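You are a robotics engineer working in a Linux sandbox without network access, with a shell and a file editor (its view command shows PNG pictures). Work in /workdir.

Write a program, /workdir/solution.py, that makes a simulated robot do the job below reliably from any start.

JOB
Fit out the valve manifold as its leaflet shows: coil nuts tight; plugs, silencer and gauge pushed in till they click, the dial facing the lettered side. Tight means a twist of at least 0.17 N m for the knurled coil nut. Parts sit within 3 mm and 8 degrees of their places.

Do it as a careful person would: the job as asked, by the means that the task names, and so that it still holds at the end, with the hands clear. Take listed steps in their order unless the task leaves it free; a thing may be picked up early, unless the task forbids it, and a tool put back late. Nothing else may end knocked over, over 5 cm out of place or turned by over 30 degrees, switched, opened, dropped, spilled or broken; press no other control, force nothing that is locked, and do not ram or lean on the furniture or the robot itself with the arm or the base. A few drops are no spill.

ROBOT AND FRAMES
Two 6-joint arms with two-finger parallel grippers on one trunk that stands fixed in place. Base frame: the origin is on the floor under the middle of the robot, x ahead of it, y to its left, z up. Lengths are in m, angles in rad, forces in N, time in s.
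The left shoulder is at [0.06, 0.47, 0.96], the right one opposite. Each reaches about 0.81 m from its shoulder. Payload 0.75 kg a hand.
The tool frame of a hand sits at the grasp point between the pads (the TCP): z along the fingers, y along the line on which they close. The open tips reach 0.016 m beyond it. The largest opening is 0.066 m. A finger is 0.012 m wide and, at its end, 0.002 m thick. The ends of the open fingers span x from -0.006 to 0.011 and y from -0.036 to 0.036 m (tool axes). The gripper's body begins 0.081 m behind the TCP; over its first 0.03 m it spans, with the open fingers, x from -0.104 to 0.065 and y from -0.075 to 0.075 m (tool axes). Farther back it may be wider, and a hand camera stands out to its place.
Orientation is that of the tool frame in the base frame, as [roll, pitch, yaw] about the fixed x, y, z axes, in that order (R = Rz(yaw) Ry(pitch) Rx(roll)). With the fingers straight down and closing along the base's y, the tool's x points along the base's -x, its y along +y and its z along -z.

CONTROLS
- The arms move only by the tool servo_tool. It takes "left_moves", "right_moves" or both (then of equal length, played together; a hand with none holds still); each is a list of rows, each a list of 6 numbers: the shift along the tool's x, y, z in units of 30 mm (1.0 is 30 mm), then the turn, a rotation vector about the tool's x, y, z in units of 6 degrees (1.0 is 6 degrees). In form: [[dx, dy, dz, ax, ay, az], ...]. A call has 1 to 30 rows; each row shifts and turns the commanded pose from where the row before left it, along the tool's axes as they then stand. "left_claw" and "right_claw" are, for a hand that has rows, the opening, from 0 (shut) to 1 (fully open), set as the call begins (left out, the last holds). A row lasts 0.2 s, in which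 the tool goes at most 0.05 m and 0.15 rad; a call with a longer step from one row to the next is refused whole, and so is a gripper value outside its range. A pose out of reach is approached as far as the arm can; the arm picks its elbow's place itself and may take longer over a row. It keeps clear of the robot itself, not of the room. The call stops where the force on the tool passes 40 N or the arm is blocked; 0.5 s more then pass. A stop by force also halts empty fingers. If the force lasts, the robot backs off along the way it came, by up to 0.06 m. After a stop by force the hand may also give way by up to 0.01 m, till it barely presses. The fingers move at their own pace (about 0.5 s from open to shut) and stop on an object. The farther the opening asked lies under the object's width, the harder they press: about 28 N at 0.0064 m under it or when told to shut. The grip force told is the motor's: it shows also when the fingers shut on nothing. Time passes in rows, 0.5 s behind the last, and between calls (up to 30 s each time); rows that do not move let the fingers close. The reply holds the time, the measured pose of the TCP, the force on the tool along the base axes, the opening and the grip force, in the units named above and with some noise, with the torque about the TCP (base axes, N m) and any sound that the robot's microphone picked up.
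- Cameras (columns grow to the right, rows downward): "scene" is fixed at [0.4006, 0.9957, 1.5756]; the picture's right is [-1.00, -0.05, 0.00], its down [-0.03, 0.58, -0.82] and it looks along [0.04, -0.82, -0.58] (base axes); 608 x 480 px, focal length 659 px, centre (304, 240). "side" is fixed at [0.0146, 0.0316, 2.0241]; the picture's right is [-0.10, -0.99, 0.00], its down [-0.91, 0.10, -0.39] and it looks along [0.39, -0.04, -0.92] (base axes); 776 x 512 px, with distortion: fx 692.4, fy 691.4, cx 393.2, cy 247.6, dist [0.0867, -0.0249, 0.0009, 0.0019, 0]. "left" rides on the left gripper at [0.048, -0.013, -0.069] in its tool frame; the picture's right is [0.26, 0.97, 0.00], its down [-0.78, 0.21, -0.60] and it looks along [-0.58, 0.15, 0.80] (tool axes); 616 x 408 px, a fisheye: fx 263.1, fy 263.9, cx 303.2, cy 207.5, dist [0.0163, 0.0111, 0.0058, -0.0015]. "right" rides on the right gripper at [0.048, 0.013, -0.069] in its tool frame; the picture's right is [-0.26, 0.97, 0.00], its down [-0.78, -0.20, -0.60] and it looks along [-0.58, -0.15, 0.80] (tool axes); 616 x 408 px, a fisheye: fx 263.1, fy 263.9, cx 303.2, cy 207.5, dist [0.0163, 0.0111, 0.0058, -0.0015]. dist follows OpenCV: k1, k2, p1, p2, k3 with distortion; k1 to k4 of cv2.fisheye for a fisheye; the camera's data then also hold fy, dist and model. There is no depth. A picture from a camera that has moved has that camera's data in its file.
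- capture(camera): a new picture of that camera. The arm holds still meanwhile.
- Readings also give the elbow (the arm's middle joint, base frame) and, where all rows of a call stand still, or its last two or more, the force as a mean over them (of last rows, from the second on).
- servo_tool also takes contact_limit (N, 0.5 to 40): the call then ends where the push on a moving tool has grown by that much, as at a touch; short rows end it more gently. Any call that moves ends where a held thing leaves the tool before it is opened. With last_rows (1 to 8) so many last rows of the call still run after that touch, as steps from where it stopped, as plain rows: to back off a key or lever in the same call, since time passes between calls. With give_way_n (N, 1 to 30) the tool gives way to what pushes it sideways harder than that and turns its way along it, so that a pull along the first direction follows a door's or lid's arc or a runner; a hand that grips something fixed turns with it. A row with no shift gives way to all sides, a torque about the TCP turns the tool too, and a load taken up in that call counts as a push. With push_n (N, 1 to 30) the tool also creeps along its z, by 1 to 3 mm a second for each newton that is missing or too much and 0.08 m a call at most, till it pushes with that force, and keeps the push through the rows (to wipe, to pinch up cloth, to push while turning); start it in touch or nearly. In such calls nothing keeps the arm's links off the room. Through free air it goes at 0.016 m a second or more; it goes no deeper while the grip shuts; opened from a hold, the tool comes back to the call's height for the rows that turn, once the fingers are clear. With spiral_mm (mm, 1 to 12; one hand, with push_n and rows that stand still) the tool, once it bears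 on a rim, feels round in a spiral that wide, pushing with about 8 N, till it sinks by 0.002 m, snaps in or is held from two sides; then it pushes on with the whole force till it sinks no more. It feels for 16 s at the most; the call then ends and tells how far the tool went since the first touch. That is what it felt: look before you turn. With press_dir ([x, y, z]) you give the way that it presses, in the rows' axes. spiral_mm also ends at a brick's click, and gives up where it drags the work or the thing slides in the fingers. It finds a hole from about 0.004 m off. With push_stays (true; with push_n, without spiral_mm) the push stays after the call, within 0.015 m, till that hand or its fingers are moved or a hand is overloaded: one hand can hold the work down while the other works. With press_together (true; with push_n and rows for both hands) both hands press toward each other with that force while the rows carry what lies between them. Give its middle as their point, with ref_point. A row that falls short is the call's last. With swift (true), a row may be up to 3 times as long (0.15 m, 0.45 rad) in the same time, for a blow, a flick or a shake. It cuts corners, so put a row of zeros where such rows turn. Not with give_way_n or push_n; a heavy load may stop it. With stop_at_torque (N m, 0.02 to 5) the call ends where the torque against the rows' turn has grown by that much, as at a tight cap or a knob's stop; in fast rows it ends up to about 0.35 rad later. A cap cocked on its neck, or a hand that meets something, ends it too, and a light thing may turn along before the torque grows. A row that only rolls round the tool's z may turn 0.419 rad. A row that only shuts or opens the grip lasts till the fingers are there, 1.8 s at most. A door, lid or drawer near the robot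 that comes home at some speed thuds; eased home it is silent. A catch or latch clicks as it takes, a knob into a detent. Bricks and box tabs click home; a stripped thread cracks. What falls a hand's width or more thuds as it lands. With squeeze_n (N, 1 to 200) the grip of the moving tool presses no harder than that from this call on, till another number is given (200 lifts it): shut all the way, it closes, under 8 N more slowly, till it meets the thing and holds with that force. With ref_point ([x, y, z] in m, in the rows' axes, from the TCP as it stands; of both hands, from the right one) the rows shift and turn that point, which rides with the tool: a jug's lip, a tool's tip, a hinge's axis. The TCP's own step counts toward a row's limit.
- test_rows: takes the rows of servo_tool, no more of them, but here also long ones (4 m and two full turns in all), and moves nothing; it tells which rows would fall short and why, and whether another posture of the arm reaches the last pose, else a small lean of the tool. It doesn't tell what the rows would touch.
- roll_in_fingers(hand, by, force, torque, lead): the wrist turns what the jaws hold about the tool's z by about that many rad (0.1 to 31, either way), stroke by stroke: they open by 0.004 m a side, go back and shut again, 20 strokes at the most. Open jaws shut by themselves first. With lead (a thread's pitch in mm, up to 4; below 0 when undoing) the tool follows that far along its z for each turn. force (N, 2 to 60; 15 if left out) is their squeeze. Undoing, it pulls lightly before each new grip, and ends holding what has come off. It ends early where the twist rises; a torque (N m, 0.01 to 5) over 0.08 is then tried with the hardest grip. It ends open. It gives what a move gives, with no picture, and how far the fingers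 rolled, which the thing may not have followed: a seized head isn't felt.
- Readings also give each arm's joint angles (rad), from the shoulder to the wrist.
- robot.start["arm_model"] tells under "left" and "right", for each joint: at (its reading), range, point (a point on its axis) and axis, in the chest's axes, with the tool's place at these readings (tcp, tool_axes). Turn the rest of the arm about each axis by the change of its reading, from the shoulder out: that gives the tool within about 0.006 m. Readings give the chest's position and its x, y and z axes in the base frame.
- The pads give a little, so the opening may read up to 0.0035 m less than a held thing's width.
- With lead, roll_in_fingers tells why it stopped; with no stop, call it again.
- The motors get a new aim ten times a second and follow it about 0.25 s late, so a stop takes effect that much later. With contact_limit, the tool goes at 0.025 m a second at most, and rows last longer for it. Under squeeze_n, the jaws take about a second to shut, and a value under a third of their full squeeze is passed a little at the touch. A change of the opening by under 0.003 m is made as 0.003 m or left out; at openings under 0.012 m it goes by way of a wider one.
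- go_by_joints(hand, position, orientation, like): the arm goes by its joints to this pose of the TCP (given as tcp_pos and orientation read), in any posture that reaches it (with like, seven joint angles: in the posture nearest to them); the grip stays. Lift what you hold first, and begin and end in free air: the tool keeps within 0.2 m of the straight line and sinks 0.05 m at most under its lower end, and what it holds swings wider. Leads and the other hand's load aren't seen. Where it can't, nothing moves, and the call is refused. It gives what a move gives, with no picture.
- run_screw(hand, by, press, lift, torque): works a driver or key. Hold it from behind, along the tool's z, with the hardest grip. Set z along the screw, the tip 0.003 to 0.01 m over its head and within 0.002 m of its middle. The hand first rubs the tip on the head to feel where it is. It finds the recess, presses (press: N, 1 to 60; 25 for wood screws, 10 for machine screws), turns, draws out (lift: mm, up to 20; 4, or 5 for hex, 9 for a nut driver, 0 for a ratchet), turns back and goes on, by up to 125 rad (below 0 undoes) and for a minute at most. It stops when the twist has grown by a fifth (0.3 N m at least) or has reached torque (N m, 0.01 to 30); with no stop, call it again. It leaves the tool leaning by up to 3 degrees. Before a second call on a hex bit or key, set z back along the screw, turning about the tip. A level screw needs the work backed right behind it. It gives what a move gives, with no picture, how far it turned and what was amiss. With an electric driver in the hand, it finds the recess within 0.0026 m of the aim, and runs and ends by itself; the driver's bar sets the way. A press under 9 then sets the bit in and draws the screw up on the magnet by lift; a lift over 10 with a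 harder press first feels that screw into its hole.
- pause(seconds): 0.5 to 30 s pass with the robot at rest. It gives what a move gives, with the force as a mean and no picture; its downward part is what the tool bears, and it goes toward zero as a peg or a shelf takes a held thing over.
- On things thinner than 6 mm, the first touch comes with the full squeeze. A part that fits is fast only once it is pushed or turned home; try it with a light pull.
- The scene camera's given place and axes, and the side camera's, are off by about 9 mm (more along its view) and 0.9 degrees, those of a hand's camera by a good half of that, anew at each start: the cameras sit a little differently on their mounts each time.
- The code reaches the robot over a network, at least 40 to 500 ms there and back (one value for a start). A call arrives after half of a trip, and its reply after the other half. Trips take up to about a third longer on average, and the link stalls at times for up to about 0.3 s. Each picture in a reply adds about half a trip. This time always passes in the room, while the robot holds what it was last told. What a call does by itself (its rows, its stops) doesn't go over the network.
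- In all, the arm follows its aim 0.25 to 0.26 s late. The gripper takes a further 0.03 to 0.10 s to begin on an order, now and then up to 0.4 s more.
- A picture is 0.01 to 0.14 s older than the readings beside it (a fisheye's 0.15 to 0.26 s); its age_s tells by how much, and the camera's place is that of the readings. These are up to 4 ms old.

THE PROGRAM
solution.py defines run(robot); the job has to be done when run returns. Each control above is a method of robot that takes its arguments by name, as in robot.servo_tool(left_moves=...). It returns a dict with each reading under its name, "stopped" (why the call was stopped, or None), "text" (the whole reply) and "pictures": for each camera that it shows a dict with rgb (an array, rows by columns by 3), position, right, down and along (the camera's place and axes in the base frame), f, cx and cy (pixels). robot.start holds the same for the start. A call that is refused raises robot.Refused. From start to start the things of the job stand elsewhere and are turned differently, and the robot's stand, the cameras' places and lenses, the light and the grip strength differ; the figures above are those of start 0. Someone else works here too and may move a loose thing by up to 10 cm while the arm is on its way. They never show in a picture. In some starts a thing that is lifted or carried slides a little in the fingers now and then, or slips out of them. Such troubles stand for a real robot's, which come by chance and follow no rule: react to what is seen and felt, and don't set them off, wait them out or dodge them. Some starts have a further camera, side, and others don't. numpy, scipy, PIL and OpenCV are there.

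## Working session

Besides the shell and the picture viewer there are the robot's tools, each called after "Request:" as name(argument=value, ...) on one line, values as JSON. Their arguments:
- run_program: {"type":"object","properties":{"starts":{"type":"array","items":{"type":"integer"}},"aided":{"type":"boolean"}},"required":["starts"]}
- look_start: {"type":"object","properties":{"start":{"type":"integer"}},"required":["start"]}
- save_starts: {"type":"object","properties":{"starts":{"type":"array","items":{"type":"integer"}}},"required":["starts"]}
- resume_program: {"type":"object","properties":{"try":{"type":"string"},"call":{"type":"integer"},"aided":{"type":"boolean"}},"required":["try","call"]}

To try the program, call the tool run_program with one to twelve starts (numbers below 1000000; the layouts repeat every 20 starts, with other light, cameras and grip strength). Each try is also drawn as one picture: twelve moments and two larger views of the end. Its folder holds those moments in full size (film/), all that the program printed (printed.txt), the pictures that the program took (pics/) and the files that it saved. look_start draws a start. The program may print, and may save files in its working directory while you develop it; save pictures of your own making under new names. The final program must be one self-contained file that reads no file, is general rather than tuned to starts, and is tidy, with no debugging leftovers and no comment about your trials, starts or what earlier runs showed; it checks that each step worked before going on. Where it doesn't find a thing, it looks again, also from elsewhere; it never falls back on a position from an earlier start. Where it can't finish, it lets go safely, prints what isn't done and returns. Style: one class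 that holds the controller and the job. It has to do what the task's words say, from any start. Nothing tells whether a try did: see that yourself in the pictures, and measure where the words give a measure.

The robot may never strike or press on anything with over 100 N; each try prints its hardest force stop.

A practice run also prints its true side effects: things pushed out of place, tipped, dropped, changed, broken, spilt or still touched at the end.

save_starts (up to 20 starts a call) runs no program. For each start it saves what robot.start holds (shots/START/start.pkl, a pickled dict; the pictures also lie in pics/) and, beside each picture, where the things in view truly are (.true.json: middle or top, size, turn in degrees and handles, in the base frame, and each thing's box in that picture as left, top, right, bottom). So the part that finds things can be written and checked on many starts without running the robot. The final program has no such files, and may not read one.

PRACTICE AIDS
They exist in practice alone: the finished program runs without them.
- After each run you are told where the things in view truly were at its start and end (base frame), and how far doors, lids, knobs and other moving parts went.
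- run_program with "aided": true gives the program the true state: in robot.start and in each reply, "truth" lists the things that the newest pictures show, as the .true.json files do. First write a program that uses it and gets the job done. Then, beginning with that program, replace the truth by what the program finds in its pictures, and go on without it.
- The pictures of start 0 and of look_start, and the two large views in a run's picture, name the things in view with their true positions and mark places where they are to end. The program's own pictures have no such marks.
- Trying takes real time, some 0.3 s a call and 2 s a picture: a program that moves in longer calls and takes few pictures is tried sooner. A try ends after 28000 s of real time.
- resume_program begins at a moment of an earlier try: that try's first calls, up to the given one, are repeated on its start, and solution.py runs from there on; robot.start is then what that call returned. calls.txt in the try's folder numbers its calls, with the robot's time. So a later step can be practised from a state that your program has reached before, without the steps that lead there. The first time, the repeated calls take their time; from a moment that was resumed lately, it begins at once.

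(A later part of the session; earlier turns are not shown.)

```bash
cd /workdir/dev; grep -n "def locate" -B2 -A45 vis.py det.py | head -120; grep -n "def refine" -A70 vis.py | head -120
```

```text
vis.py-59-
vis.py-60-
vis.py:61:def locate(view, shape, guess, covariance, covers=(), radius=12, variants=None, tries=2):
vis.py-62-    """Search round a guess (or variants of it) and refine the likeliest matches."""
vis.py-63-    found = [match for pose in variants or [guess] for match in slide(view, shape, pose, radius, covers, tries)]
vis.py-64-    found = [pose for _, pose in sorted(found, key=lambda match: -match[0])[:tries]] or [guess]
vis.py-65-    fits = [refine(view, shape, pose, guess, covariance, covers) for pose in found]
vis.py-66-    return max(fits, key=lambda fit: fit.support)
vis.py-67-
vis.py-68-
vis.py-69-def spread(shift, angle):
vis.py-70-    return np.diag(np.r_[np.broadcast_to(shift, 3) * MM, np.broadcast_to(angle, 3) * DEG] ** 2)
vis.py-71-
vis.py-72-
vis.py-73-# ---------------------------------------------------------------- the kit, in mm
vis.py-74-
vis.py-75-PORTS = {"P": (-30, 66, 3), "A": (-30, 18, 4), "B": (-30, -24, 4), "R": (-30, -66, 5)}
vis.py-76-STEMS = [(22, 56), (22, 0), (22, -56)]
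vis.py-77-BLOCK_TOP, PORT_TOP, STEM_TOP = 40, 51.3, 85
vis.py-78-DIAL, NEEDLE = np.array([-11.3, 0, 29.5]), -45.6 * DEG  # the gauge's dial: its middle, and where its needle rests
vis.py-79-HOLDER_RIM = np.array([25, 29, 0]) * MM  # how far the holder of the push-in parts reaches beyond them
vis.py-80-
vis.py-81-
vis.py-82-def manifold_shape():
vis.py-83-    shape = [box((-54, 54), (-108, 108), (0, 7.8), DARK, creases=UNSEEN, spacing=3),
vis.py-84-             box((-47.7, 47.5), (-87.8, 87.8), (7.8, BLOCK_TOP), ANY, spacing=3),
vis.py-85-             box((-9, 9), (87.8, 100), (15, 32), UNSEEN, creases=UNSEEN)]
vis.py-86-    for x, y, bore in PORTS.values():
vis.py-87-        shape += [drum(x, y, (BLOCK_TOP, 49.5), bore + 4.3, ANY, sides=20, creases=UNSEEN),
vis.py-88-                  drum(x, y, (49.5, PORT_TOP), bore + 5.2, BLUE, creases=UNSEEN),
vis.py-89-                  disc(x, y, PORT_TOP, bore + 0.2, ANY, sides=16)]
vis.py-90-    for x, y in STEMS:
vis.py-91-        shape += [drum(x, y, (BLOCK_TOP, 73.8), 6.4, ANY, creases=UNSEEN),
vis.py-92-                  drum(x, y, (73.8, 76), (6.4, 3), UNSEEN, sides=12, creases=UNSEEN),
vis.py-93-                  drum(x, y, (76, STEM_TOP), 3, ANY, sides=12, creases=UNSEEN)]
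vis.py-94-        shape += [box((x - 13.7, x + 13.7), (y + side * 16, y + side * 20), (BLOCK_TOP, 44), DARK, creases=UNSEEN)
vis.py-95-                  for side in (-1, 1)]
vis.py-96-    return shape
vis.py-97-
vis.py-98-
vis.py-99-def finger_shape(opening):
vis.py-100-    """Both fingers in the tool's frame: the wedges that show sharp edges, and the bulk behind."""
vis.py-101-    shape = []
vis.py-102-    for side in (1, -1):
vis.py-103-        def section(x, y, z):
vis.py-104-            return [(a, side * (opening / MM / 2 + b), z)
vis.py-105-                    for a, b in ((x[0], y[0]), (x[1], y[0]), (x[1], y[1]), (x[0], y[1]))]
vis.py-106-        root = section((-22.6, 19), (5.75, 26.7), -40)
13:def refine(view, shape, pose, guess, covariance, covers=(), reaches=(4, 3, 2, 1.5)):
14-    """Pull a shape's pose onto the picture's edges; the guess holds it by its covariance."""
15-    prior = np.linalg.inv(covariance)
16-    evidence, support, count = np.zeros((6, 6)), 0.0, 0
17-    for reach in reaches:
18-        seen = outline(view, shape, pose, covers)
19-        count = len(seen.points)
20-        if count < 12:
21-            return Record(pose=guess, covariance=covariance, evidence=0 * evidence, support=0.0, count=count)
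22-        offsets, clarity = match_edges(view, seen, reach)
23-        rates = pixel_rates(view, seen, pose)
24-        drift, step = step_of(inverse(guess) @ pose), np.zeros(6)
25-        for width in (reach, reach / 2, max(reach / 4, 0.5)):
26-            weights = clarity / (1 + ((offsets - rates @ step) / width) ** 2) ** 2
27-            evidence = rates.T @ (rates * weights[:, None])
28-            step = np.linalg.solve(evidence + prior, rates.T @ (weights * offsets) - prior @ drift)
29-        support = float(np.mean(np.minimum(2 * clarity, 1) * (np.abs(offsets - rates @ step) < 0.9)))
30-        pose = pose @ nudge(step)
31-    return Record(pose=pose, covariance=np.linalg.inv(evidence + prior), evidence=evidence,
32-                  support=support, count=count)
33-
34-
35-def slopes(view):
36-    if not hasattr(view, "slopes"):
37-        smooth = [cv2.GaussianBlur(channel, (0, 0), 1.2) for channel in view.channels]
38-        view.slopes = np.stack([np.stack(np.gradient(s)[::-1], -1) / view.contrast[..., None] for s in smooth])
39-    return view.slopes
40-
41-
42-def slide(view, shape, pose, radius, covers=(), keep=1):
43-    """The best few poses that a shift across the picture, by up to radius pixels, gives."""
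44-    seen = outline(view, shape, pose, covers)
45-    if len(seen.points) < 12:
46-        return []
47-    some = slice(None, None, len(seen.points) // 300 + 1)
48-    steps = np.arange(-(radius // 2), radius // 2 + 1) * 2
49-    shifts = np.stack(np.meshgrid(steps, steps), -1)
50-    spots = np.clip(np.rint(seen.pixels[some] + shifts[:, :, None]).astype(int), 0, view.size - 1)
51-    drop = -np.sum(slopes(view)[seen.tints[some], spots[..., 1], spots[..., 0]] * seen.normals[some], -1)
52-    scores = np.clip(np.where(seen.tints[some] == ANY, 0.5 * np.abs(drop), drop), -0.3, 1).mean(-1).astype(np.float32)
53-    peaks = np.argwhere(scores >= cv2.dilate(scores, np.ones((5, 5), np.uint8)))
54-    peaks = sorted(peaks, key=lambda peak: -scores[tuple(peak)])[:keep]
55-    middle = apply(pose, seen.points.mean(0))
56-    aim = project(view, middle)
57-    return [(scores[tuple(peak)],
58-             frame(rays(view, aim + shifts[tuple(peak)]) * np.linalg.norm(middle) - middle) @ pose) for peak in peaks]
59-
60-
61-def locate(view, shape, guess, covariance, covers=(), radius=12, variants=None, tries=2):
62-    """Search round a guess (or variants of it) and refine the likeliest matches."""
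63-    found = [match for pose in variants or [guess] for match in slide(view, shape, pose, radius, covers, tries)]
64-    found = [pose for _, pose in sorted(found, key=lambda match: -match[0])[:tries]] or [guess]
65-    fits = [refine(view, shape, pose, guess, covariance, covers) for pose in found]
66-    return max(fits, key=lambda fit: fit.support)
67-
68-
69-def spread(shift, angle):
70-    return np.diag(np.r_[np.broadcast_to(shift, 3) * MM, np.broadcast_to(angle, 3) * DEG] ** 2)
71-
72-
73-# ---------------------------------------------------------------- the kit, in mm
74-
75-PORTS = {"P": (-30, 66, 3), "A": (-30, 18, 4), "B": (-30, -24, 4), "R": (-30, -66, 5)}
76-STEMS = [(22, 56), (22, 0), (22, -56)]
77-BLOCK_TOP, PORT_TOP, STEM_TOP = 40, 51.3, 85
78-DIAL, NEEDLE = np.array([-11.3, 0, 29.5]), -45.6 * DEG  # the gauge's dial: its middle, and where its needle rests
79-HOLDER_RIM = np.array([25, 29, 0]) * MM  # how far the holder of the push-in parts reaches beyond them
80-
81-
82-def manifold_shape():
83-    shape = [box((-54, 54), (-108, 108), (0, 7.8), DARK, creases=UNSEEN, spacing=3),
```

```bash
cd /workdir/dev; grep -n "def take" -A110 job2.py job1.py | head -200
```

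```text
job2.py:191:    def take(self, arm, part, plan):
job2.py-192-        """Close the fingers on the part, looking at it twice on the way down."""
job2.py-193-        kind, part.pose = part.kind, plan.pose
job2.py-194-        tool = part.pose @ plan.grasp
job2.py-195-        above = -lowest(kind.shape, frame(axes=DOWN) @ part.pose) - tool[2, 3] + TIP + 8 * MM
job2.py-196-        self.travel(arm, raised(tool, above + 10 * MM), plan.opening)
job2.py-197-        there, part.examined = self.sight_part(arm, part) or part.examined, False
job2.py-198-        if there:
job2.py-199-            tool = part.pose @ plan.grasp
job2.py-200-            self.go(arm, raised(tool, above), raised(tool, 1.5 * MM), stride=0.005, rest=1)
job2.py-201-            self.sight_part(arm, part)
job2.py-202-            tool = part.pose @ plan.grasp
job2.py-203-            for _ in range(2):
job2.py-204-                self.note('   pick miss', step_of(inverse(tool) @ self.pose(arm)) / np.repeat([MM, DEG], 3))
job2.py-205-                if np.abs((self.pose(arm) - tool)[:3, 3]).max() > 3 * MM:
job2.py-206-                    self.go(arm, tool, stride=0.002, rest=1)
job2.py-207-            if np.abs((self.pose(arm) - tool)[:3, 3]).max() > 6 * MM:
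job2.py-208-                raise Trouble("the fingers didn't get round the %s" % kind.name)
job2.py-209-        self.lose(part)
job2.py-210-        self.taken[kind.name] += 1
job2.py-211-        if there:
job2.py-212-            self.grip(arm, 0, rows=4)
job2.py-213-        if not there or (arm.opening < 4 * MM if plan.rough else abs(arm.opening + 1 * MM - plan.width) > 4 * MM):
job2.py-214-            raise Trouble("the %s isn't where it was" % kind.name)
job2.py-215-        self.lost_at, pose = None, inverse(self.pose(arm)) @ part.pose
job2.py-216-        pose[1, 3] = inverse(plan.grasp)[1, 3]
job2.py-217-        arm.held = Record(kind=kind, pose=pose, width=plan.width, rough=plan.rough, engaged=part.seat is not None,
job2.py-218-                          clicked=part.seat is not None and part.seat.clicked)
job2.py-219-
job2.py-220-    def rise(self, arm, height=45 * MM):
job2.py-221-        self.go(arm, *[self.above(arm, self.pose(arm), level) for level in (15 * MM, height)], stride=0.012)
job2.py-222-
job2.py-223-    def held_from(self, arm, place):
job2.py-224-        """How far the held part's foot is from a place."""
job2.py-225-        return (self.pose(arm) @ arm.held.pose - place)[:3, 3]
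job2.py-226-
job2.py-227-    def hold_at(self, arm, place, height, free=False):
job2.py-228-        """Bring the held part to a height over a place; the soft arm presses it against whatever it meets.
job2.py-229-        Returns the height that it gets to."""
job2.py-230-        if arm.held.kind.round:
job2.py-231-            place = untwisted(place, self.pose(arm) @ arm.held.pose)
job2.py-232-        self.move(arm, raised(place, height) @ inverse(arm.held.pose), stride=0.004, rest=1, free=free)
job2.py-233-        self.note('   at', self.held_from(arm, place) / MM)
job2.py-234-        return self.held_from(arm, place)[2]
job2.py-235-
job2.py-236-    def holds_fast(self, arm, place, lift=10 * MM):
job2.py-237-        """Whether the held part stays where it is, as the soft arm tries to lift it."""
job2.py-238-        height = self.held_from(arm, place)[2]
job2.py-239-        return self.hold_at(arm, place, height + lift) < height + 0.35 * lift
job2.py-240-
job2.py-241-    def release(self, arm):
job2.py-242-        """Open the fingers and lift the hand clear."""
job2.py-243-        pose, arm.held = self.pose(arm), None
job2.py-244-        self.grip(arm, arm.opening + 16 * MM)
job2.py-245-        if np.linalg.norm((self.pose(arm) - pose)[:2, 3]) > 3 * MM:  # it sprang aside: a finger could hook the part
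job2.py-246-            self.go(arm, pose, stride=0.003)
job2.py-247-        self.rise(arm)
job2.py-248-
job2.py-249-    def free_places(self, arm, kind, rest, obstacles):
job2.py-250-        """Poses of a part that rests that way on the clearest spots of the mat, on this arm's side."""
job2.py-251-        side = np.sign(arm.points[0, 1])
job2.py-252-        spots = [np.r_[self.home[:2, 3] + (x, side * y), self.state[14]] for x, y in FREE_SPOTS]
job2.py-253-        room = [clearance([drum(*spot[:2] / MM, spot[2] / MM + np.array([0, 30]), 5, ANY)], obstacles, 35 * MM)
job2.py-254-                for spot in spots]
job2.py-255-        spots = [spot for spot, gap in zip(spots, room) if gap > max(room) - 5 * MM][:3]
job2.py-256-        spins = (0, np.pi) if kind.round and abs(rest[2, 2]) < 0.7 else (0,)
job2.py-257-        return [resting(kind, frame(axes=rest[:3, :3]), spot, yaw) @ upright((0, 0, 0), spin)
job2.py-258-                for spot, yaw, spin in product(spots, YAWS[::2], spins)]
job2.py-259-
job2.py-260-    def put_down(self, arm, place):
job2.py-261-        """Carry the held part to a place on the mat and leave it there. After a rough grasp it has to be found anew."""
job2.py-262-        self.travel(arm, raised(place, 25 * MM) @ inverse(arm.held.pose))
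job2.py-263-        self.sight_held(arm, self.look(arm))
job2.py-264-        self.hold_at(arm, place, -3 * MM)
job2.py-265-        place = frame(self.held_from(arm, place) * [1, 1, 0]) @ place
job2.py-266-        if arm.held.rough:
job2.py-267-            self.lost_at = place[:3, 3]
job2.py-268-        else:
job2.py-269-            self.loose.append(loose_part(arm.held.kind, place, disturbed=True))
job2.py-270-        self.release(arm)
job2.py-271-
job2.py-272-    def let_go(self, arm):
job2.py-273-        """After a mishap: set down what the hand carries, open it and lift it clear."""
job2.py-274-        if arm.held is None or arm.held.engaged:
job2.py-275-            return self.release(arm)
job2.py-276-        self.rise(arm)
job2.py-277-        held, obstacles = arm.held, self.obstacles()
job2.py-278-        options = [(self.ease(arm, pose @ inverse(held.pose), arm.opening, obstacles) + 60 * tilt(pose), pose)
job2.py-279-                   for rest in held.kind.rests + [self.pose(arm) @ held.pose]
job2.py-280-                   for pose in self.free_places(arm, held.kind, rest, obstacles)]
job2.py-281-        held.rough = True
job2.py-282-        self.put_down(arm, min(options, key=lambda option: option[0])[1])
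job2.py-283-
job2.py-284-    def recover(self):
job2.py-285-        """Empty and lift the hands that a mishap has left among the things."""
job2.py-286-        for arm in self.arms if self.shaken else ():
job2.py-287-            if arm.held is not None or self.pose(arm)[2, 3] < self.state[14] + CLEAR - 10 * MM:
job2.py-288-                self.let_go(arm)
job2.py-289-        self.shaken = False
job2.py-290-
job2.py-291-    def persist(self, name, step, *arguments, tries=3):
job2.py-292-        """Take a step, and take it again where it goes wrong or reports that it isn't finished."""
job2.py-293-        for _ in range(tries):
job2.py-294-            try:
job2.py-295-                self.recover()
job2.py-296-                if step(*arguments) is not False:
job2.py-297-                    return
job2.py-298-            except (Trouble, self.robot.Refused) as trouble:
job2.py-299-                print("%s: %s" % (name, trouble))
job2.py-300-                self.shaken = True
job2.py-301-        raise Trouble("%s doesn't succeed" % name)
```

```bash
cd /workdir/dev; cat ctl.py
```

```text
class Trouble(Exception):
    """A step did not go as it should."""


class ManifoldFitter:
    """Drives the two arms by what their cameras see, and fits out the manifold."""

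    def __init__(self, robot):
        self.robot = robot
        self.arms = [self.make_arm(name, index) for index, name in enumerate(("left", "right"))]
        self.body = manifold_shape()
        self.seats = leaflet()
        self.loose, self.holder_spots, self.taken = [], [], Counter()
        self.shaken = False
        self.home = self.lost_at = None
        # What is estimated: six joint offsets for each arm, then the manifold's x, y, z and yaw.
        # Until the manifold is seen, the mat is taken to lie well under the hands.
        self.state = np.r_[np.zeros(14), min(robot.start[arm.name + "_tcp_pos"][2] for arm in self.arms) - PARKED, 0]
        self.doubt = np.diag(np.r_[np.tile([0.015, 0.015, 0.02, 0.05, 0.05, 0.07], 2), 0.1, 0.1, 0.1, 0.5] ** 2)

    # ------------------------------------------------------------ readings

    def make_arm(self, name, index):
        start = self.robot.start
        model, chest = start["arm_model"][name], frame(start["chest position"], np.array(start["chest axes"]).T)
        arm = Record(
            name=name, index=index, offsets=slice(6 * index, 6 * index + 6), zero=np.array(model["at"])[JOINTS],
            limits=np.array(model["range"])[JOINTS].T, points=apply(chest, model["point"])[JOINTS],
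            axes=unit(np.array(model["axis"])[JOINTS] @ chest[:3, :3].T),
            tool=chest @ frame(model["tcp"], Rotation.from_matrix(np.array(model["tool_axes"]).T).as_matrix()),
            straining=False, held=None)
        self.read(arm, start)
        arm.aim = arm.joints
        # The tool's pose in the frame of its camera.
        arm.mount = inverse(make_view(start["pictures"][name]).pose) @ forward(arm, arm.joints)[0]
        arm.mount_doubt = spread((4, 4, 6), 0.4)
        return arm

    def read(self, arm, reply):
        axes = Rotation.from_euler("xyz", reply[arm.name + "_orientation"]).as_matrix()
        joints = np.array(reply[arm.name + "_joint angles"])[JOINTS]
        exact = solve(arm, frame(reply[arm.name + "_tcp_pos"], axes), joints)
        arm.joints = joints if exact is None else exact
        arm.opening = reply[arm.name + "_gripper_width"]
        arm.force = np.array(reply[arm.name + "_wrist_force"])
        arm.torque = np.array(reply[arm.name + "_wrist_torque"])

    def pose(self, arm):
        """Where the tool truly is, as far as the joint offsets are known."""
        return forward(arm, arm.joints + self.state[arm.offsets])[0]

    def manifold(self):
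        return upright(self.state[12:15], self.state[15])

    def fitted(self):
        return [seat for seat in self.seats if seat.filled]

    # ------------------------------------------------------------ motion

    def order(self, control, **arguments):
        """Make one call, and keep track of where each arm's command now lies."""
        reply = getattr(self.robot, control)(**arguments)
        for arm in self.arms:
            self.read(arm, reply)
            if reply["stopped"] and arm.name + "_moves" in arguments:
                arm.aim = arm.joints
            elif not arm.straining:
                arm.aim = arm.joints + np.clip(arm.aim - arm.joints, *play(arm, arm.joints))
        self.note_call(control, arguments, reply)
        for arm in self.arms:
            if arm.held is not None and "snap" in str(reply.get("heard")):
                arm.held.clicked = True
            if arm.held is not None and reply[arm.name + "_gripper_force"] < 8:  # the grip is slack: see how it ends
                self.read(arm, self.robot.pause(seconds=1.5))
            if arm.held is not None and arm.opening < 3.5 * MM:
                name, self.lost_at, arm.held = arm.held.kind.name, self.pose(arm)[:3, 3], None
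                raise Trouble("the %s slipped out of the fingers" % name)
        return reply

    def joints_for(self, arm, goal, margin=0.06):
        """The joint readings that put the tool at the goal; None if it is out of easy reach."""
        swing = bearing(arm, goal[:3, 3]) - bearing(arm, arm.tool[:3, 3])
        seed = np.array([arm.zero[0] + arm.axes[0, 2] * swing, 0.6, 1.1, 0, 1.3, 0])
        seed[5] = turn_of(forward(arm, seed)[0][:3, :3].T @ goal[:3, :3])[2]
        joints = solve(arm, goal, seed)
        if joints is None:
            return None
        joints -= self.state[arm.offsets]
        joints[5] = wrap(joints[5])
        inside = np.all((joints > arm.limits[0] + margin) & (joints < arm.limits[1] - margin))
        return joints if inside and min(joints[2] - STRAIGHT_ELBOW, joints[4] - STRAIGHT_WRIST) > margin else None

    def reach(self, arm, goal):
        joints = self.joints_for(arm, goal, margin=0.02)
        if joints is None:
            raise Trouble("a place is out of the %s arm's reach" % arm.name)
        return joints

    def path(self, arm, goals, stride):
        """Joint readings along straight lines through the goals."""
        offsets, path = self.state[arm.offsets], [arm.joints]
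        for goal in goals:
            first, last = path[-1], self.reach(arm, goal)
            origin = forward(arm, first + offsets)[0][:3, 3]
            count = int(max(np.linalg.norm(goal[:3, 3] - origin) / stride, np.abs(last - first).max() / 0.12)) + 1
            for share in np.arange(1, count + 1) / count:
                seed = first + share * (last - first) + offsets
                between = frame(origin + share * (goal[:3, 3] - origin), forward(arm, seed)[0][:3, :3])
                joints = solve(arm, between, seed)
                path.append((seed if joints is None else joints) - offsets)
        return path[1:]

    def drive(self, *plans, rest=0, **options):
        """Lead the commands of one or both arms through lists of joint angles. Returns the last reply."""
        tracks = [(arm, rows_for(arm, aims)) for arm, aims in plans]
        length = max(len(rows) for _, rows in tracks) + rest
        for first in range(0, length, 30):
            for arm, rows in tracks:
                some = (rows + [([0.0] * 6, rows[-1][1])] * length)[first:min(first + 30, length)]
                options[arm.name + "_moves"], arm.aim = [row for row, _ in some], some[-1][1]
            reply = self.order("servo_tool", **options)
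            if reply["stopped"]:
                break
        return reply

    def move(self, arm, *goals, stride=0.025, free=False, **options):
        """Go through the goals, with each joint's command led by its play. Returns the last reply.
        In free air, the joints that have come a long way one way end at that edge of their play."""
        joints, slack, run, aims = arm.joints, arm.aim - arm.joints, np.zeros(6), []
        for following in self.path(arm, goals, stride):
            low, high = play(arm, following)
            change = np.where(np.abs(following - joints) > 1e-3, following - joints, 0)
            slack = np.where(change > 0, high, np.where(change < 0, low, np.clip(slack, low, high)))
            joints, run = joints + change, np.where(change * run < 0, change, run + change)
            aims.append(following + slack)
        reply = self.drive((arm, aims), **options)
        if free and not reply["stopped"]:
            arm.aim = np.where(np.abs(run) > 0.01, arm.joints + slack, arm.aim)
        return reply

    def go(self, arm, *goals, **options):
        """A move through free air."""
        reply = self.move(arm, *goals, free=True, **options)
        if arm.held is None and "held thing" in (reply["stopped"] or ""):  # the fingers have merely lost touch
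            reply = self.move(arm, *goals, free=True, **options)
        if reply["stopped"]:
            raise Trouble("the %s arm was stopped: %s" % (arm.name, reply["stopped"]))

    def relax(self, arm, **options):
        """Put each joint's command in the middle of its play, so that the hand presses on nothing."""
        self.drive((arm, [arm.joints + play(arm, arm.joints).mean(0)]), rest=1, **options)

    def grip(self, arm, opening, rows=2, **options):
        claw = float(np.clip(opening / OPEN, 0, 1))
        options.update({arm.name + "_moves": [[0.0] * 6] * rows, arm.name + "_claw": claw})
        return self.order("servo_tool", **options)

    def above(self, arm, pose, height):
        """The pose, raised; and drawn toward the shoulder, if it would be out of reach."""
        inward = turn([0, 0, bearing(arm, pose[:3, 3])]) @ [-5 * MM, 0, 0]
        poses = [frame(count * inward + height * UP) @ pose for count in range(12)]
        return next((pose for pose in poses if self.joints_for(arm, pose, margin=0.03) is not None), poses[0])

    def travel(self, arm, goal, opening=None):
        """Rise above everything on the mat, cross over and come down to the goal."""
        level, here = self.state[14] + CLEAR, self.pose(arm)
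        corners = [self.above(arm, pose, level - pose[2, 3]) for pose in (here, goal) if pose[2, 3] < level]
        claw = {} if opening is None else {arm.name + "_claw": float(min(opening / OPEN, 1))}
        self.go(arm, *corners, goal, rest=1, **claw)

    # ------------------------------------------------------------ seeing

    def look(self, arm):
        """A picture from the hand, with the camera's true pose and what the hand hides."""
        view = make_view(self.robot.capture(camera=arm.name)["pictures"][arm.name])
        self.place_view(arm, view)
        self.note_view(arm, view)
        return view

    def place_view(self, arm, view):
        view.pose = self.pose(arm) @ inverse(arm.mount)
        view.covers = moved(finger_shape(arm.opening), arm.mount)

    def learn_mount(self, arm, view):
        """Find where the camera sits on the hand, from the outline of the fingers."""
        variants = [frame((0, 0, depth * MM)) @ arm.mount for depth in range(-16, 17, 4)]
        fit = locate(view, finger_shape(arm.opening), arm.mount, arm.mount_doubt, radius=30, variants=variants, tries=3)
        self.note("mount", fit.support, step_of(inverse(arm.mount) @ fit.pose) * 1000)
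        if fit.support > 0.6:
            arm.mount, arm.mount_doubt = fit.pose, fit.covariance + spread(0.3, 0.02)
            self.place_view(arm, view)
        return fit.support > 0.6

    def solids(self, without=None):
        """The parts on the mat and on the manifold, and their holder, in the room's frame."""
        placed = [(part.kind, part.pose) for part in self.loose if part is not without]
        placed += [(seat.kind, self.manifold() @ seat.pose) for seat in self.fitted()]
        solids = [solid for kind, pose in placed for solid in moved(kind.shape, pose)]
        if self.holder_spots:
            low, high = np.min(self.holder_spots, 0) - HOLDER_RIM, np.max(self.holder_spots, 0) + HOLDER_RIM
            low[2], high[2] = low[2] - PLUG.waits, low[2] - 3 * MM
            solids.append(box(*np.c_[low, high] / MM, UNSEEN, spacing=10))
        return solids

    def obstacles(self, without=None):
        return self.solids(without) + moved(self.body, self.manifold())

    def covers(self, arm, view, without=None):
        """Everything that may hide a part from the camera, in the camera's frame."""
        return view.covers + moved(self.obstacles(without), inverse(view.pose))

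    def see_manifold(self, arm, view):
        """The manifold's pose as this picture shows it, or None. It also improves the estimates."""
        covers = view.covers + moved(self.solids(), inverse(view.pose))
        if arm.held is not None:
            covers += moved(arm.held.kind.shape, arm.mount @ arm.held.pose)
        guess = inverse(view.pose) @ self.manifold()
        fit = locate(view, self.body, guess, spread(8, 2), covers, radius=16)
        fit = refine(view, self.body, fit.pose, guess, spread(8, 2), covers, reaches=(3, 2))
        if fit.support < 0.65:
            found = find_manifold(view, view.pose, self.body, view.covers)
            if found is not None:
                found = refine(view, self.body, found.pose, found.pose, spread(8, 2), covers)
                fit = max(fit, found, key=lambda f: f.support)
        self.note_fit("manifold", view, self.body, fit.pose, covers, fit)
        if fit.support < 0.55 or fit.count < 100:
            return None
        self.absorb(arm, arm.mount, fit)
        self.place_view(arm, view)
        return view.pose @ fit.pose

    def absorb(self, arm, mount, fit):
        """A Kalman step on the joint offsets and the manifold's place, from one sight of it."""
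        sight, prior = inverse(mount) @ fit.pose, self.state.copy()

        def miss(state):
            tool = forward(arm, arm.joints + state[arm.offsets])[0]
            return step_of(inverse(upright(state[12:15], state[15])) @ tool @ sight)

        lever = np.stack([step_of(inverse(sight) @ nudge(1e-6 * e) @ sight) for e in np.eye(6)], 1) / 1e-6
        noise = 4 * fit.covariance + lever @ spread(1.0, 0.25) @ lever.T
        loose = np.diag(np.r_[np.zeros(12), 0.05, 0.05, 0, 0.3] ** 2)
        for doubt in (self.doubt, self.doubt + loose):
            state = prior
            for _ in range(3):
                rates = np.stack([miss(state + 1e-6 * e) - miss(state) for e in np.eye(16)], 1) / 1e-6
                surprise = rates @ (state - prior) - miss(state)
                weight = np.linalg.inv(rates @ doubt @ rates.T + noise)
                gain = doubt @ rates.T @ weight
                state = prior + gain @ surprise
            self.note("absorb", surprise @ weight @ surprise, state[arm.offsets] * 1000, state[12:] * 1000)
            if surprise @ weight @ surprise < 25:
                self.state, self.doubt = state, doubt - gain @ rates @ doubt
                return
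```

```bash
cd /workdir/dev; cat job1.py; sed -n 1,190p job2.py
```

```text
    # ------------------------------------------------------------ finding the manifold

    def viewpoints(self, arm, centre):
        """Tool poses from which the hand's camera has a place on the mat in view."""
        toward, side = bearing(arm, centre), np.sign(arm.points[0, 1])
        for back, across, height, yaw, lean in ((0.09, 0, 0.19, 0, 18), (0.15, 0.06, 0.15, -35, 5),
                                                (0.06, -0.05, 0.17, 30, 25), (0.07, 0, 0.15, 0, 25)):
            for more in np.arange(0, 0.3, 0.02):
                pose = frame(centre + turn([0, 0, toward]) @ [-back - more, across * side, height],
                             hand_axes(toward + side * yaw * DEG, lean * DEG + more))
                if self.joints_for(arm, pose, margin=0.2) is not None:
                    yield pose
                    break

    def survey(self, arm):
        """Look at the manifold from several sides, to learn the errors of the arm and its camera."""
        sights = 0
        for pose in self.viewpoints(arm, self.state[12:15].copy()):
            self.travel(arm, pose)
            view = self.look(arm)
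            self.learn_mount(arm, view)
            sights += self.see_manifold(arm, view) is not None
        self.park(arm)
        if sights < 2:
            raise Trouble("the %s hand's camera doesn't find the manifold" % arm.name)

    def sight_manifold(self, arm):
        """The manifold as the hand sees it from here, or else from higher up."""
        seen = self.see_manifold(arm, self.look(arm))
        for pose in self.viewpoints(arm, self.state[12:15].copy()) if seen is None else ():
            self.travel(arm, pose)
            if self.see_manifold(arm, self.look(arm)) is not None:
                return None
        if seen is None:
            raise Trouble("the manifold is not to be seen")
        return seen

    def park(self, arm):
        goal = frame([0.36, np.sign(arm.points[0, 1]) * 0.42, self.state[14] + PARKED], DOWN)
        if np.linalg.norm((goal - self.pose(arm))[:3, 3]) > 30 * MM:
            self.travel(arm, goal)

    # ------------------------------------------------------------ sliding the manifold

    def expect_manifold(self, pose):
        """The manifold has been moved, to about this pose."""
        self.state[[12, 13, 15]] = pose[0, 3], pose[1, 3], heading(pose)
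        self.doubt += np.diag(np.r_[np.zeros(12), 0.02, 0.02, 0.0005, 0.1] ** 2)

    def haul(self, start, end, shares):
        """Take the manifold from one pose to another, leading the soft joints by the pull that it takes."""
        holds = [inverse(start) @ self.pose(arm) for arm in self.arms]
        way, swing = (end - start)[:2, 3], wrap(heading(end) - heading(start))
        force = SLIDING_FORCE + 0.2 * len(self.fitted())
        pulls = [np.r_[share * force * unit(way), LIFT] for share in shares]
        count = int(np.linalg.norm(way) / 0.02) + 1
        for share in np.r_[0, 1:count + 1, count] / count:
            place = upright(start[:3, 3] + np.r_[share * way, 0], heading(start) + share * swing)
            plans, rates = [], []
            for arm, hold, pull in zip(self.arms, holds, pulls):
                joints = self.reach(arm, place @ hold)
                motion, (low, high) = forward(arm, joints)[1], play(arm, joints)
                lead = np.where(np.linalg.solve(motion, np.r_[way, 0, 0, 0, 0]) > 0, high, low)
                aim = joints + lead + SOFTNESS * (pull @ motion[:3])
                plans.append((arm, np.linspace(arm.aim, aim, 8)[1:]))
                rates.append(motion[:3])
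                arm.straining = True
            if self.drive(*plans)["stopped"]:
                break
            for arm, hold, pull, rate in zip(self.arms, holds, pulls, rates):
                if share == 0:
                    hold[:3, 3] = (inverse(start) @ self.pose(arm))[:3, 3]
                miss = (place @ hold - self.pose(arm))[:3, 3]
                pull[:2] += 0.6 * np.linalg.solve((rate * SOFTNESS @ rate.T)[:2, :2] + 0.5 * MM * np.eye(2), miss[:2])
                pull[:2] /= max(1, np.linalg.norm(pull[:2]) / (1.6 * force))
                pull[2] = np.clip(LIFT + 0.5 * miss[2] / MM, 0, 2 * LIFT)
                self.note('   miss', miss * 1000, 'pull', pull)
        for arm in self.arms:
            arm.straining = False
        self.drive(*[(arm, np.linspace(arm.aim, arm.joints + play(arm, arm.joints).mean(0), 4)[1:])
                     for arm in self.arms])
        shift = np.mean([self.pose(arm) - start @ hold for arm, hold in zip(self.arms, holds)], 0)[:3, 3]
        self.expect_manifold(frame(shift) @ start)

    def hover(self, arm, hold):
        """Bring the hand before a place on the manifold. Returns the manifold as the hand sees it."""
        for _ in range(4):
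            goal = self.manifold() @ hold @ frame((0, 0, -40 * MM))
            if np.linalg.norm((goal - self.pose(arm))[:3, 3]) > 15 * MM:
                self.travel(arm, goal)
            seen = self.sight_manifold(arm)
            if seen is not None and np.linalg.norm((seen @ hold - self.pose(arm))[:3, 3]) < 60 * MM:
                return seen
        raise Trouble("the %s hand can't get to the manifold" % arm.name)

    def lies_at(self, goal, within):
        miss = step_of(inverse(goal) @ self.manifold())
        self.note('slide miss', miss * 1000)
        return np.linalg.norm(miss[:2]) < within and abs(miss[5]) < within / 0.12

    def slide_manifold(self, *goals, pushing=False):
        """Slide the manifold through these poses with both hands: by the fitting at either end,
        or pushing with the fingers astride its two near corners."""
        if pushing:
            opening, within = 24 * MM, NEAR_HOME
            holds = [frame(np.array([-68, 25, 36]) * MM, hand_axes(-30 * DEG, 33 * DEG)),
                     frame(np.array([-52, -91, 38]) * MM, hand_axes(45 * DEG, 20 * DEG))]
        else:
            opening, within = 34 * MM, 11 * MM
            holds = [frame(np.array([x, y + side * 3, 60]) * MM, hand_axes(-side * np.pi / 2, 35 * DEG))
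                     for (x, y, _), side in ((PORTS["P"], 1), (PORTS["R"], -1))]
        for arm in self.arms:
            self.park(arm)
        goals = list(goals)
        for _ in range(5):
            sights = []
            for arm, hold in zip(self.arms, holds):
                self.grip(arm, opening)
                sights.append(self.hover(arm, hold))
                if self.lies_at(goals[-1], within):
                    return
            for arm, hold, seen in zip(self.arms, holds, sights):
                self.go(arm, seen @ hold @ frame((0, 0, -15 * MM)), seen @ hold, stride=0.008)
                if not pushing:
                    self.grip(arm, 0)
            while pushing or all(12 * MM < arm.opening < 23 * MM for arm in self.arms):
                self.haul(self.manifold(), goals[0], (1.2, 0.8) if pushing else (1, 1))
                if len(goals) == 1 or np.linalg.norm((goals[0] - self.manifold())[:2, 3]) > 15 * MM:
                    break
                goals.pop(0)
            for arm in self.arms:
                self.grip(arm, 36 * MM)
            for arm in self.arms:
                self.go(arm, self.pose(arm) @ frame((0, 0, -40 * MM)))
        raise Trouble("the manifold doesn't slide to its place")

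    # ------------------------------------------------------------ finding the parts

    def missing(self, kind):
        """How many parts of this kind are neither fitted nor known to lie somewhere."""
        return kind.count - sum(thing.kind is kind for thing in self.fitted() + self.loose)

    def lose(self, part):
        """Forget a loose part: it has to be found anew, beginning where it was."""
        self.loose = [other for other in self.loose if other is not part]
        self.lost_at = part.pose[:3, 3]

    def surface(self, point):
        """The height of what a part would lie on there."""
        x, y, _ = np.abs(apply(inverse(self.manifold()), point)) / MM
        if x < 48 and y < 88:
            return self.state[14] + BLOCK_TOP * MM
        on_holder = self.holder_spots and np.all((point > np.min(self.holder_spots, 0) - HOLDER_RIM)[:2]
                                                 & (point < np.max(self.holder_spots, 0) + HOLDER_RIM)[:2])
        return self.state[14] + (PLUG.waits if on_holder else 0)

    def spots(self, view, kind, covers, fallen):
        """Where parts of this kind may be, by colour and size: the points on which they would rest."""
        eye, spots = view.pose[:3, 3], []
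        middle = kind.radius if fallen else max(kind.height - kind.radius, kind.height / 2)
        for sight in likely_sights(view, kind, self.state[14] + middle + PLUG.waits, covers):
            for level in self.state[14] + np.array([BLOCK_TOP * MM, PLUG.waits, 0] if fallen else [kind.waits]):
                point = eye + sight * (level + middle - eye[2]) / sight[2]
                if self.surface(point) > level - 5 * MM:
                    break
            in_sight = not hidden(covers, np.zeros(3), apply(inverse(view.pose), [point]), 1.0 * MM)[0]
            if in_sight and np.all(np.abs((point - self.home[:3, 3])[:2] - WORK_AREA[0]) < WORK_AREA[1]):
                spots.append(point - middle * UP)
        return spots

    def keep_part(self, view, covers, kind, fit, examined=False):
        """Keep a fit that is good and isn't of a known part. Returns whether it was kept."""
        self.note('spot', kind.name, fit.pose[:3, 3] * 1000, tilt(fit.pose) / DEG, fit.support, getattr(fit, 'like', 0), fit.count)
        new = all(np.linalg.norm((fit.pose - part.pose)[:3, 3]) > 12 * MM for part in self.loose)
        possible = (lowest(kind.shape, fit.pose) > self.state[14] - 18 * MM
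                    and clearance(moved(kind.shape, fit.pose), moved(self.body, self.manifold())) > -7 * MM)
        if fit.support > 0.7 and new and possible and self.missing(kind) > 0:
            upended = not kind.tube and tilt(fit.pose) > 135 * DEG  # that only counts if its markings say so
            pose = right_way_round(view, kind, fit.pose @ kind.flip if upended else fit.pose, covers)
            self.loose.append(loose_part(kind, pose, disturbed=self.taken[kind.name] > 0, examined=examined))
            return True
        return False

    def spot_standing(self, arm, view, kind):
        """Note the parts of this kind that a picture shows standing as the kit has them."""
        for spot in self.spots(view, kind, self.covers(arm, view), fallen=False)[:6]:
            if self.missing(kind) > 0:
                guesses = [upright(spot, yaw) for yaw in YAWS[:1 if kind.round else None]]
                covers = self.covers(arm, view)
                fit = fit_part(view, kind.shape, guesses, (15, 15, 2), (1, 1, 15), covers)
                if self.keep_part(view, covers, kind, fit) and kind.tube and not self.taken[kind.name]:
                    self.holder_spots.append(fit.pose[:3, 3])

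    def peer_at(self, arm, top, yaws, leans):
        """Bring the open hand over a point, facing it along the handiest of these headings. Returns whether it can."""
        obstacles = self.obstacles()
        tools = [frame(top + turn([0, 0, yaw]) @ [-0.08 * np.tan(lean), 0, 60 * MM], hand_axes(yaw, lean))
                 for yaw in yaws for lean in np.array(leans) * DEG]
        cost, tool = min(((self.ease(arm, tool, OPEN, obstacles), tool) for tool in tools), key=lambda pair: pair[0])
        if np.isfinite(cost):
            self.travel(arm, tool, OPEN)
        return np.isfinite(cost)

    def spot_fallen(self, arm, kind, spot):
        """Look closely at a spot for a part of this kind, however it may stand or lie."""
        if self.peer_at(arm, spot + kind.height * UP, YAWS[::2], (0, 20, 35)):
            view = self.look(arm)
            covers, missing = self.covers(arm, view), self.missing(kind)
            if kind.tube:
                self.spot_standing(arm, view, kind)
            nearby = [other for other in self.spots(view, kind, covers, fallen=True)
                      if np.linalg.norm(other - spot) < 45 * MM]
            for foot in nearby[:2]:
                if self.missing(kind) == missing:
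                    fit = fit_fallen(view, kind, foot, covers)
                    self.note_fit(kind.name, view, kind.whole, inverse(view.pose) @ fit.pose, covers, fit)
                    self.keep_part(view, covers, kind, fit, examined=True)

    def find_part(self, arm, kind):
        """The nearest loose part of this kind, or None. While some are missing, the hand looks over the mat."""
        side, examined = np.sign(arm.points[0, 1]), []
        places = [self.home[:3, 3] + (x, side * y, 0) for x, y in ((0, 0.22), (-0.1, 0.28), (0.08, 0.2), (0, 0.08))]
        places.insert(1, self.state[12:15].copy())
        if self.lost_at is not None:
            places.insert(0, np.r_[self.lost_at[:2], self.state[14]])
        lookouts = [pose for poses in zip(*[self.viewpoints(arm, place) for place in places]) for pose in poses]
        for index, pose in enumerate(lookouts[:14]):
            if self.missing(kind) > 0:
                self.travel(arm, pose, OPEN)
                view = self.look(arm)
                for other in (PLUG, SILENCER, GAUGE) if kind.tube else (COIL, NUT):
                    if other.tube or not self.taken[other.name]:
                        self.spot_standing(arm, view, other)
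                if index or self.taken[kind.name]:
                    for spot in self.spots(view, kind, self.covers(arm, view), fallen=True)[:3]:
                        fresh = sum(np.linalg.norm(spot - other) < 15 * MM for other in examined) < 2
                        if self.missing(kind) > 0 and fresh and len(examined) < 10:
                            examined.append(spot)
                            self.spot_fallen(arm, kind, spot)
        self.lost_at = None
        return min((part for part in self.loose if part.kind is kind), default=None,
                   key=lambda part: np.linalg.norm(part.pose[:2, 3] - self.state[12:14]))

    def sight_part(self, arm, part):
        """Look at a loose part from close by. Returns whether it is still there."""
        view, kind = self.look(arm), part.kind
        covers = self.covers(arm, view, part)
        standing = abs(part.pose[2, 2]) > np.cos(4 * DEG)
        shape = kind.shape if standing else kind.whole
        fit = fit_part(view, shape, [part.pose], (6, 6, 3), (0.7, 0.7, 6) if standing else (3, 3, 6), covers,
                       radius=24, alike=0.25)
        self.note_fit(kind.name, view, shape, inverse(view.pose) @ fit.pose, covers, fit)
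        if fit.support > 0.55:
            pose = untwisted(fit.pose, part.pose) if kind.round else fit.pose
            part.pose = right_way_round(view, kind, pose, covers)
            if part.pose is not pose:
                raise Trouble("the %s lies the other way round" % kind.name)
        return fit.support > 0.55

    def sight_held(self, arm, view):
        """Find how the part sits in the fingers. It may have slid along them, or turned between them."""
        kind, held = arm.held.kind, arm.held
        from_tool = Record(**{**vars(view), "pose": inverse(arm.mount)})
        guesses = [frame((0, 0, depth * MM)) @ held.pose for depth in (0, 5)]
        fit = fit_part(from_tool, kind.whole, guesses, (3, 0.4, 3), (0.5, 4, 0.5), view.covers, radius=16,
                       alike=0.25)
        self.note_fit('held ' + kind.name, view, kind.whole, arm.mount @ fit.pose, view.covers, fit)
        self.note('   held change', step_of(inverse(held.pose) @ fit.pose) / np.repeat([MM, DEG], 3))
        if fit.support > 0.5:
            held.pose = fit.pose
        dial = kind is GAUGE and needle(from_tool, held.pose, view.covers)
        if dial and dial.found:
            self.note('   needle', step_of(inverse(held.pose) @ dial.pose)[3] / DEG)
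            held.pose = dial.pose

    def sight_seat(self, arm, seat):
        """The pose of the part in a seat, relative to the seat; None if it shows none from any side."""
        kind, top = seat.kind, apply(self.manifold() @ seat.pose, seat.kind.height * UP)
        for swing in (None, 0, 50, -50, 100):
            if swing is not None and not self.peer_at(arm, top, [self.state[15] + swing * DEG], (20, 35)):
                continue
            view = self.look(arm)
            seen = self.see_manifold(arm, view)
            place = (self.manifold() if seen is None else seen) @ seat.pose
            covers = self.covers(arm, view)
            guesses = [raised(place, share * kind.meets) @ upright((0, 0, 0), yaw) for share in (0, 0.3, 0.8)
                       for yaw in YAWS[:1 if kind.round else None:2]]
            fit = fit_part(view, kind.shape, guesses, (0.5, 0.5, 5), (1.5, 1.5, 12), covers)
            if fit.support < 0.55 and kind.round:
                guesses = [raised(place, kind.meets) @ frame(axes=turn(turn([0, 0, yaw]) @ [lean * DEG, 0, 0]))
                           for yaw in YAWS[::3] for lean in (12, 25)]
                fit = fit_part(view, kind.shape, guesses, (2, 2, 4), (8, 8, 1), covers)
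            self.note_fit('seated ' + kind.name, view, kind.shape, inverse(view.pose) @ fit.pose, covers, fit)
            self.note('SEATED', seat.name, step_of(inverse(place) @ fit.pose) / np.repeat([MM, DEG], 3))
            found = inverse(place) @ fit.pose
            reverse = kind is GAUGE and gauge_reversed(view, fit.pose, covers)
            self.note('   reverse', reverse)
            if fit.support > 0.55 and np.linalg.norm(found[:2, 3]) < 4 * MM and reverse is not None:
                return found @ kind.flip if reverse else found
        return None

    # ------------------------------------------------------------ taking and carrying a part

    def ease(self, arm, tool, opening, obstacles, least_gap=1.5 * MM):
        """What it costs to have the hand there: infinite if it can't get there or touches something."""
        joints = self.joints_for(arm, tool)
        if joints is None or self.joints_for(arm, raised(tool, self.state[14] + CLEAR - tool[2, 3]), 0.03) is None:
            return np.inf
        hand = moved(hand_shape(round(opening, 3)), tool)
        gap = min(clearance(hand, obstacles, 8 * MM), lowest(hand[-2:], np.eye(4)) - self.state[14])
        spare = min(joints[4] - STRAIGHT_WRIST, np.min(arm.limits[1] - joints), np.min(joints - arm.limits[0]))
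        strain = abs(joints[5]) + 2 * abs(joints[3]) + 25 * max(0.85 - joints[2], 0) + 300 * max(0.13 - spare, 0)
        return strain + LEAN_COST * (np.pi - tilt(tool)) + (8 * MM - gap) / MM if gap > least_gap else np.inf

    def costing(self, arm, part, least_gap=1.5 * MM):
        """The ease of a tool pose and opening while this part is moved, as a function that remembers."""
        obstacles, known = self.obstacles(part), {}

        def ease(tool, opening):
            key = np.rint(1e4 * np.r_[tool.ravel(), opening]).astype(int).tobytes()
            if key not in known:
                known[key] = self.ease(arm, tool, opening, obstacles, least_gap)
            return known[key]
        return ease
```

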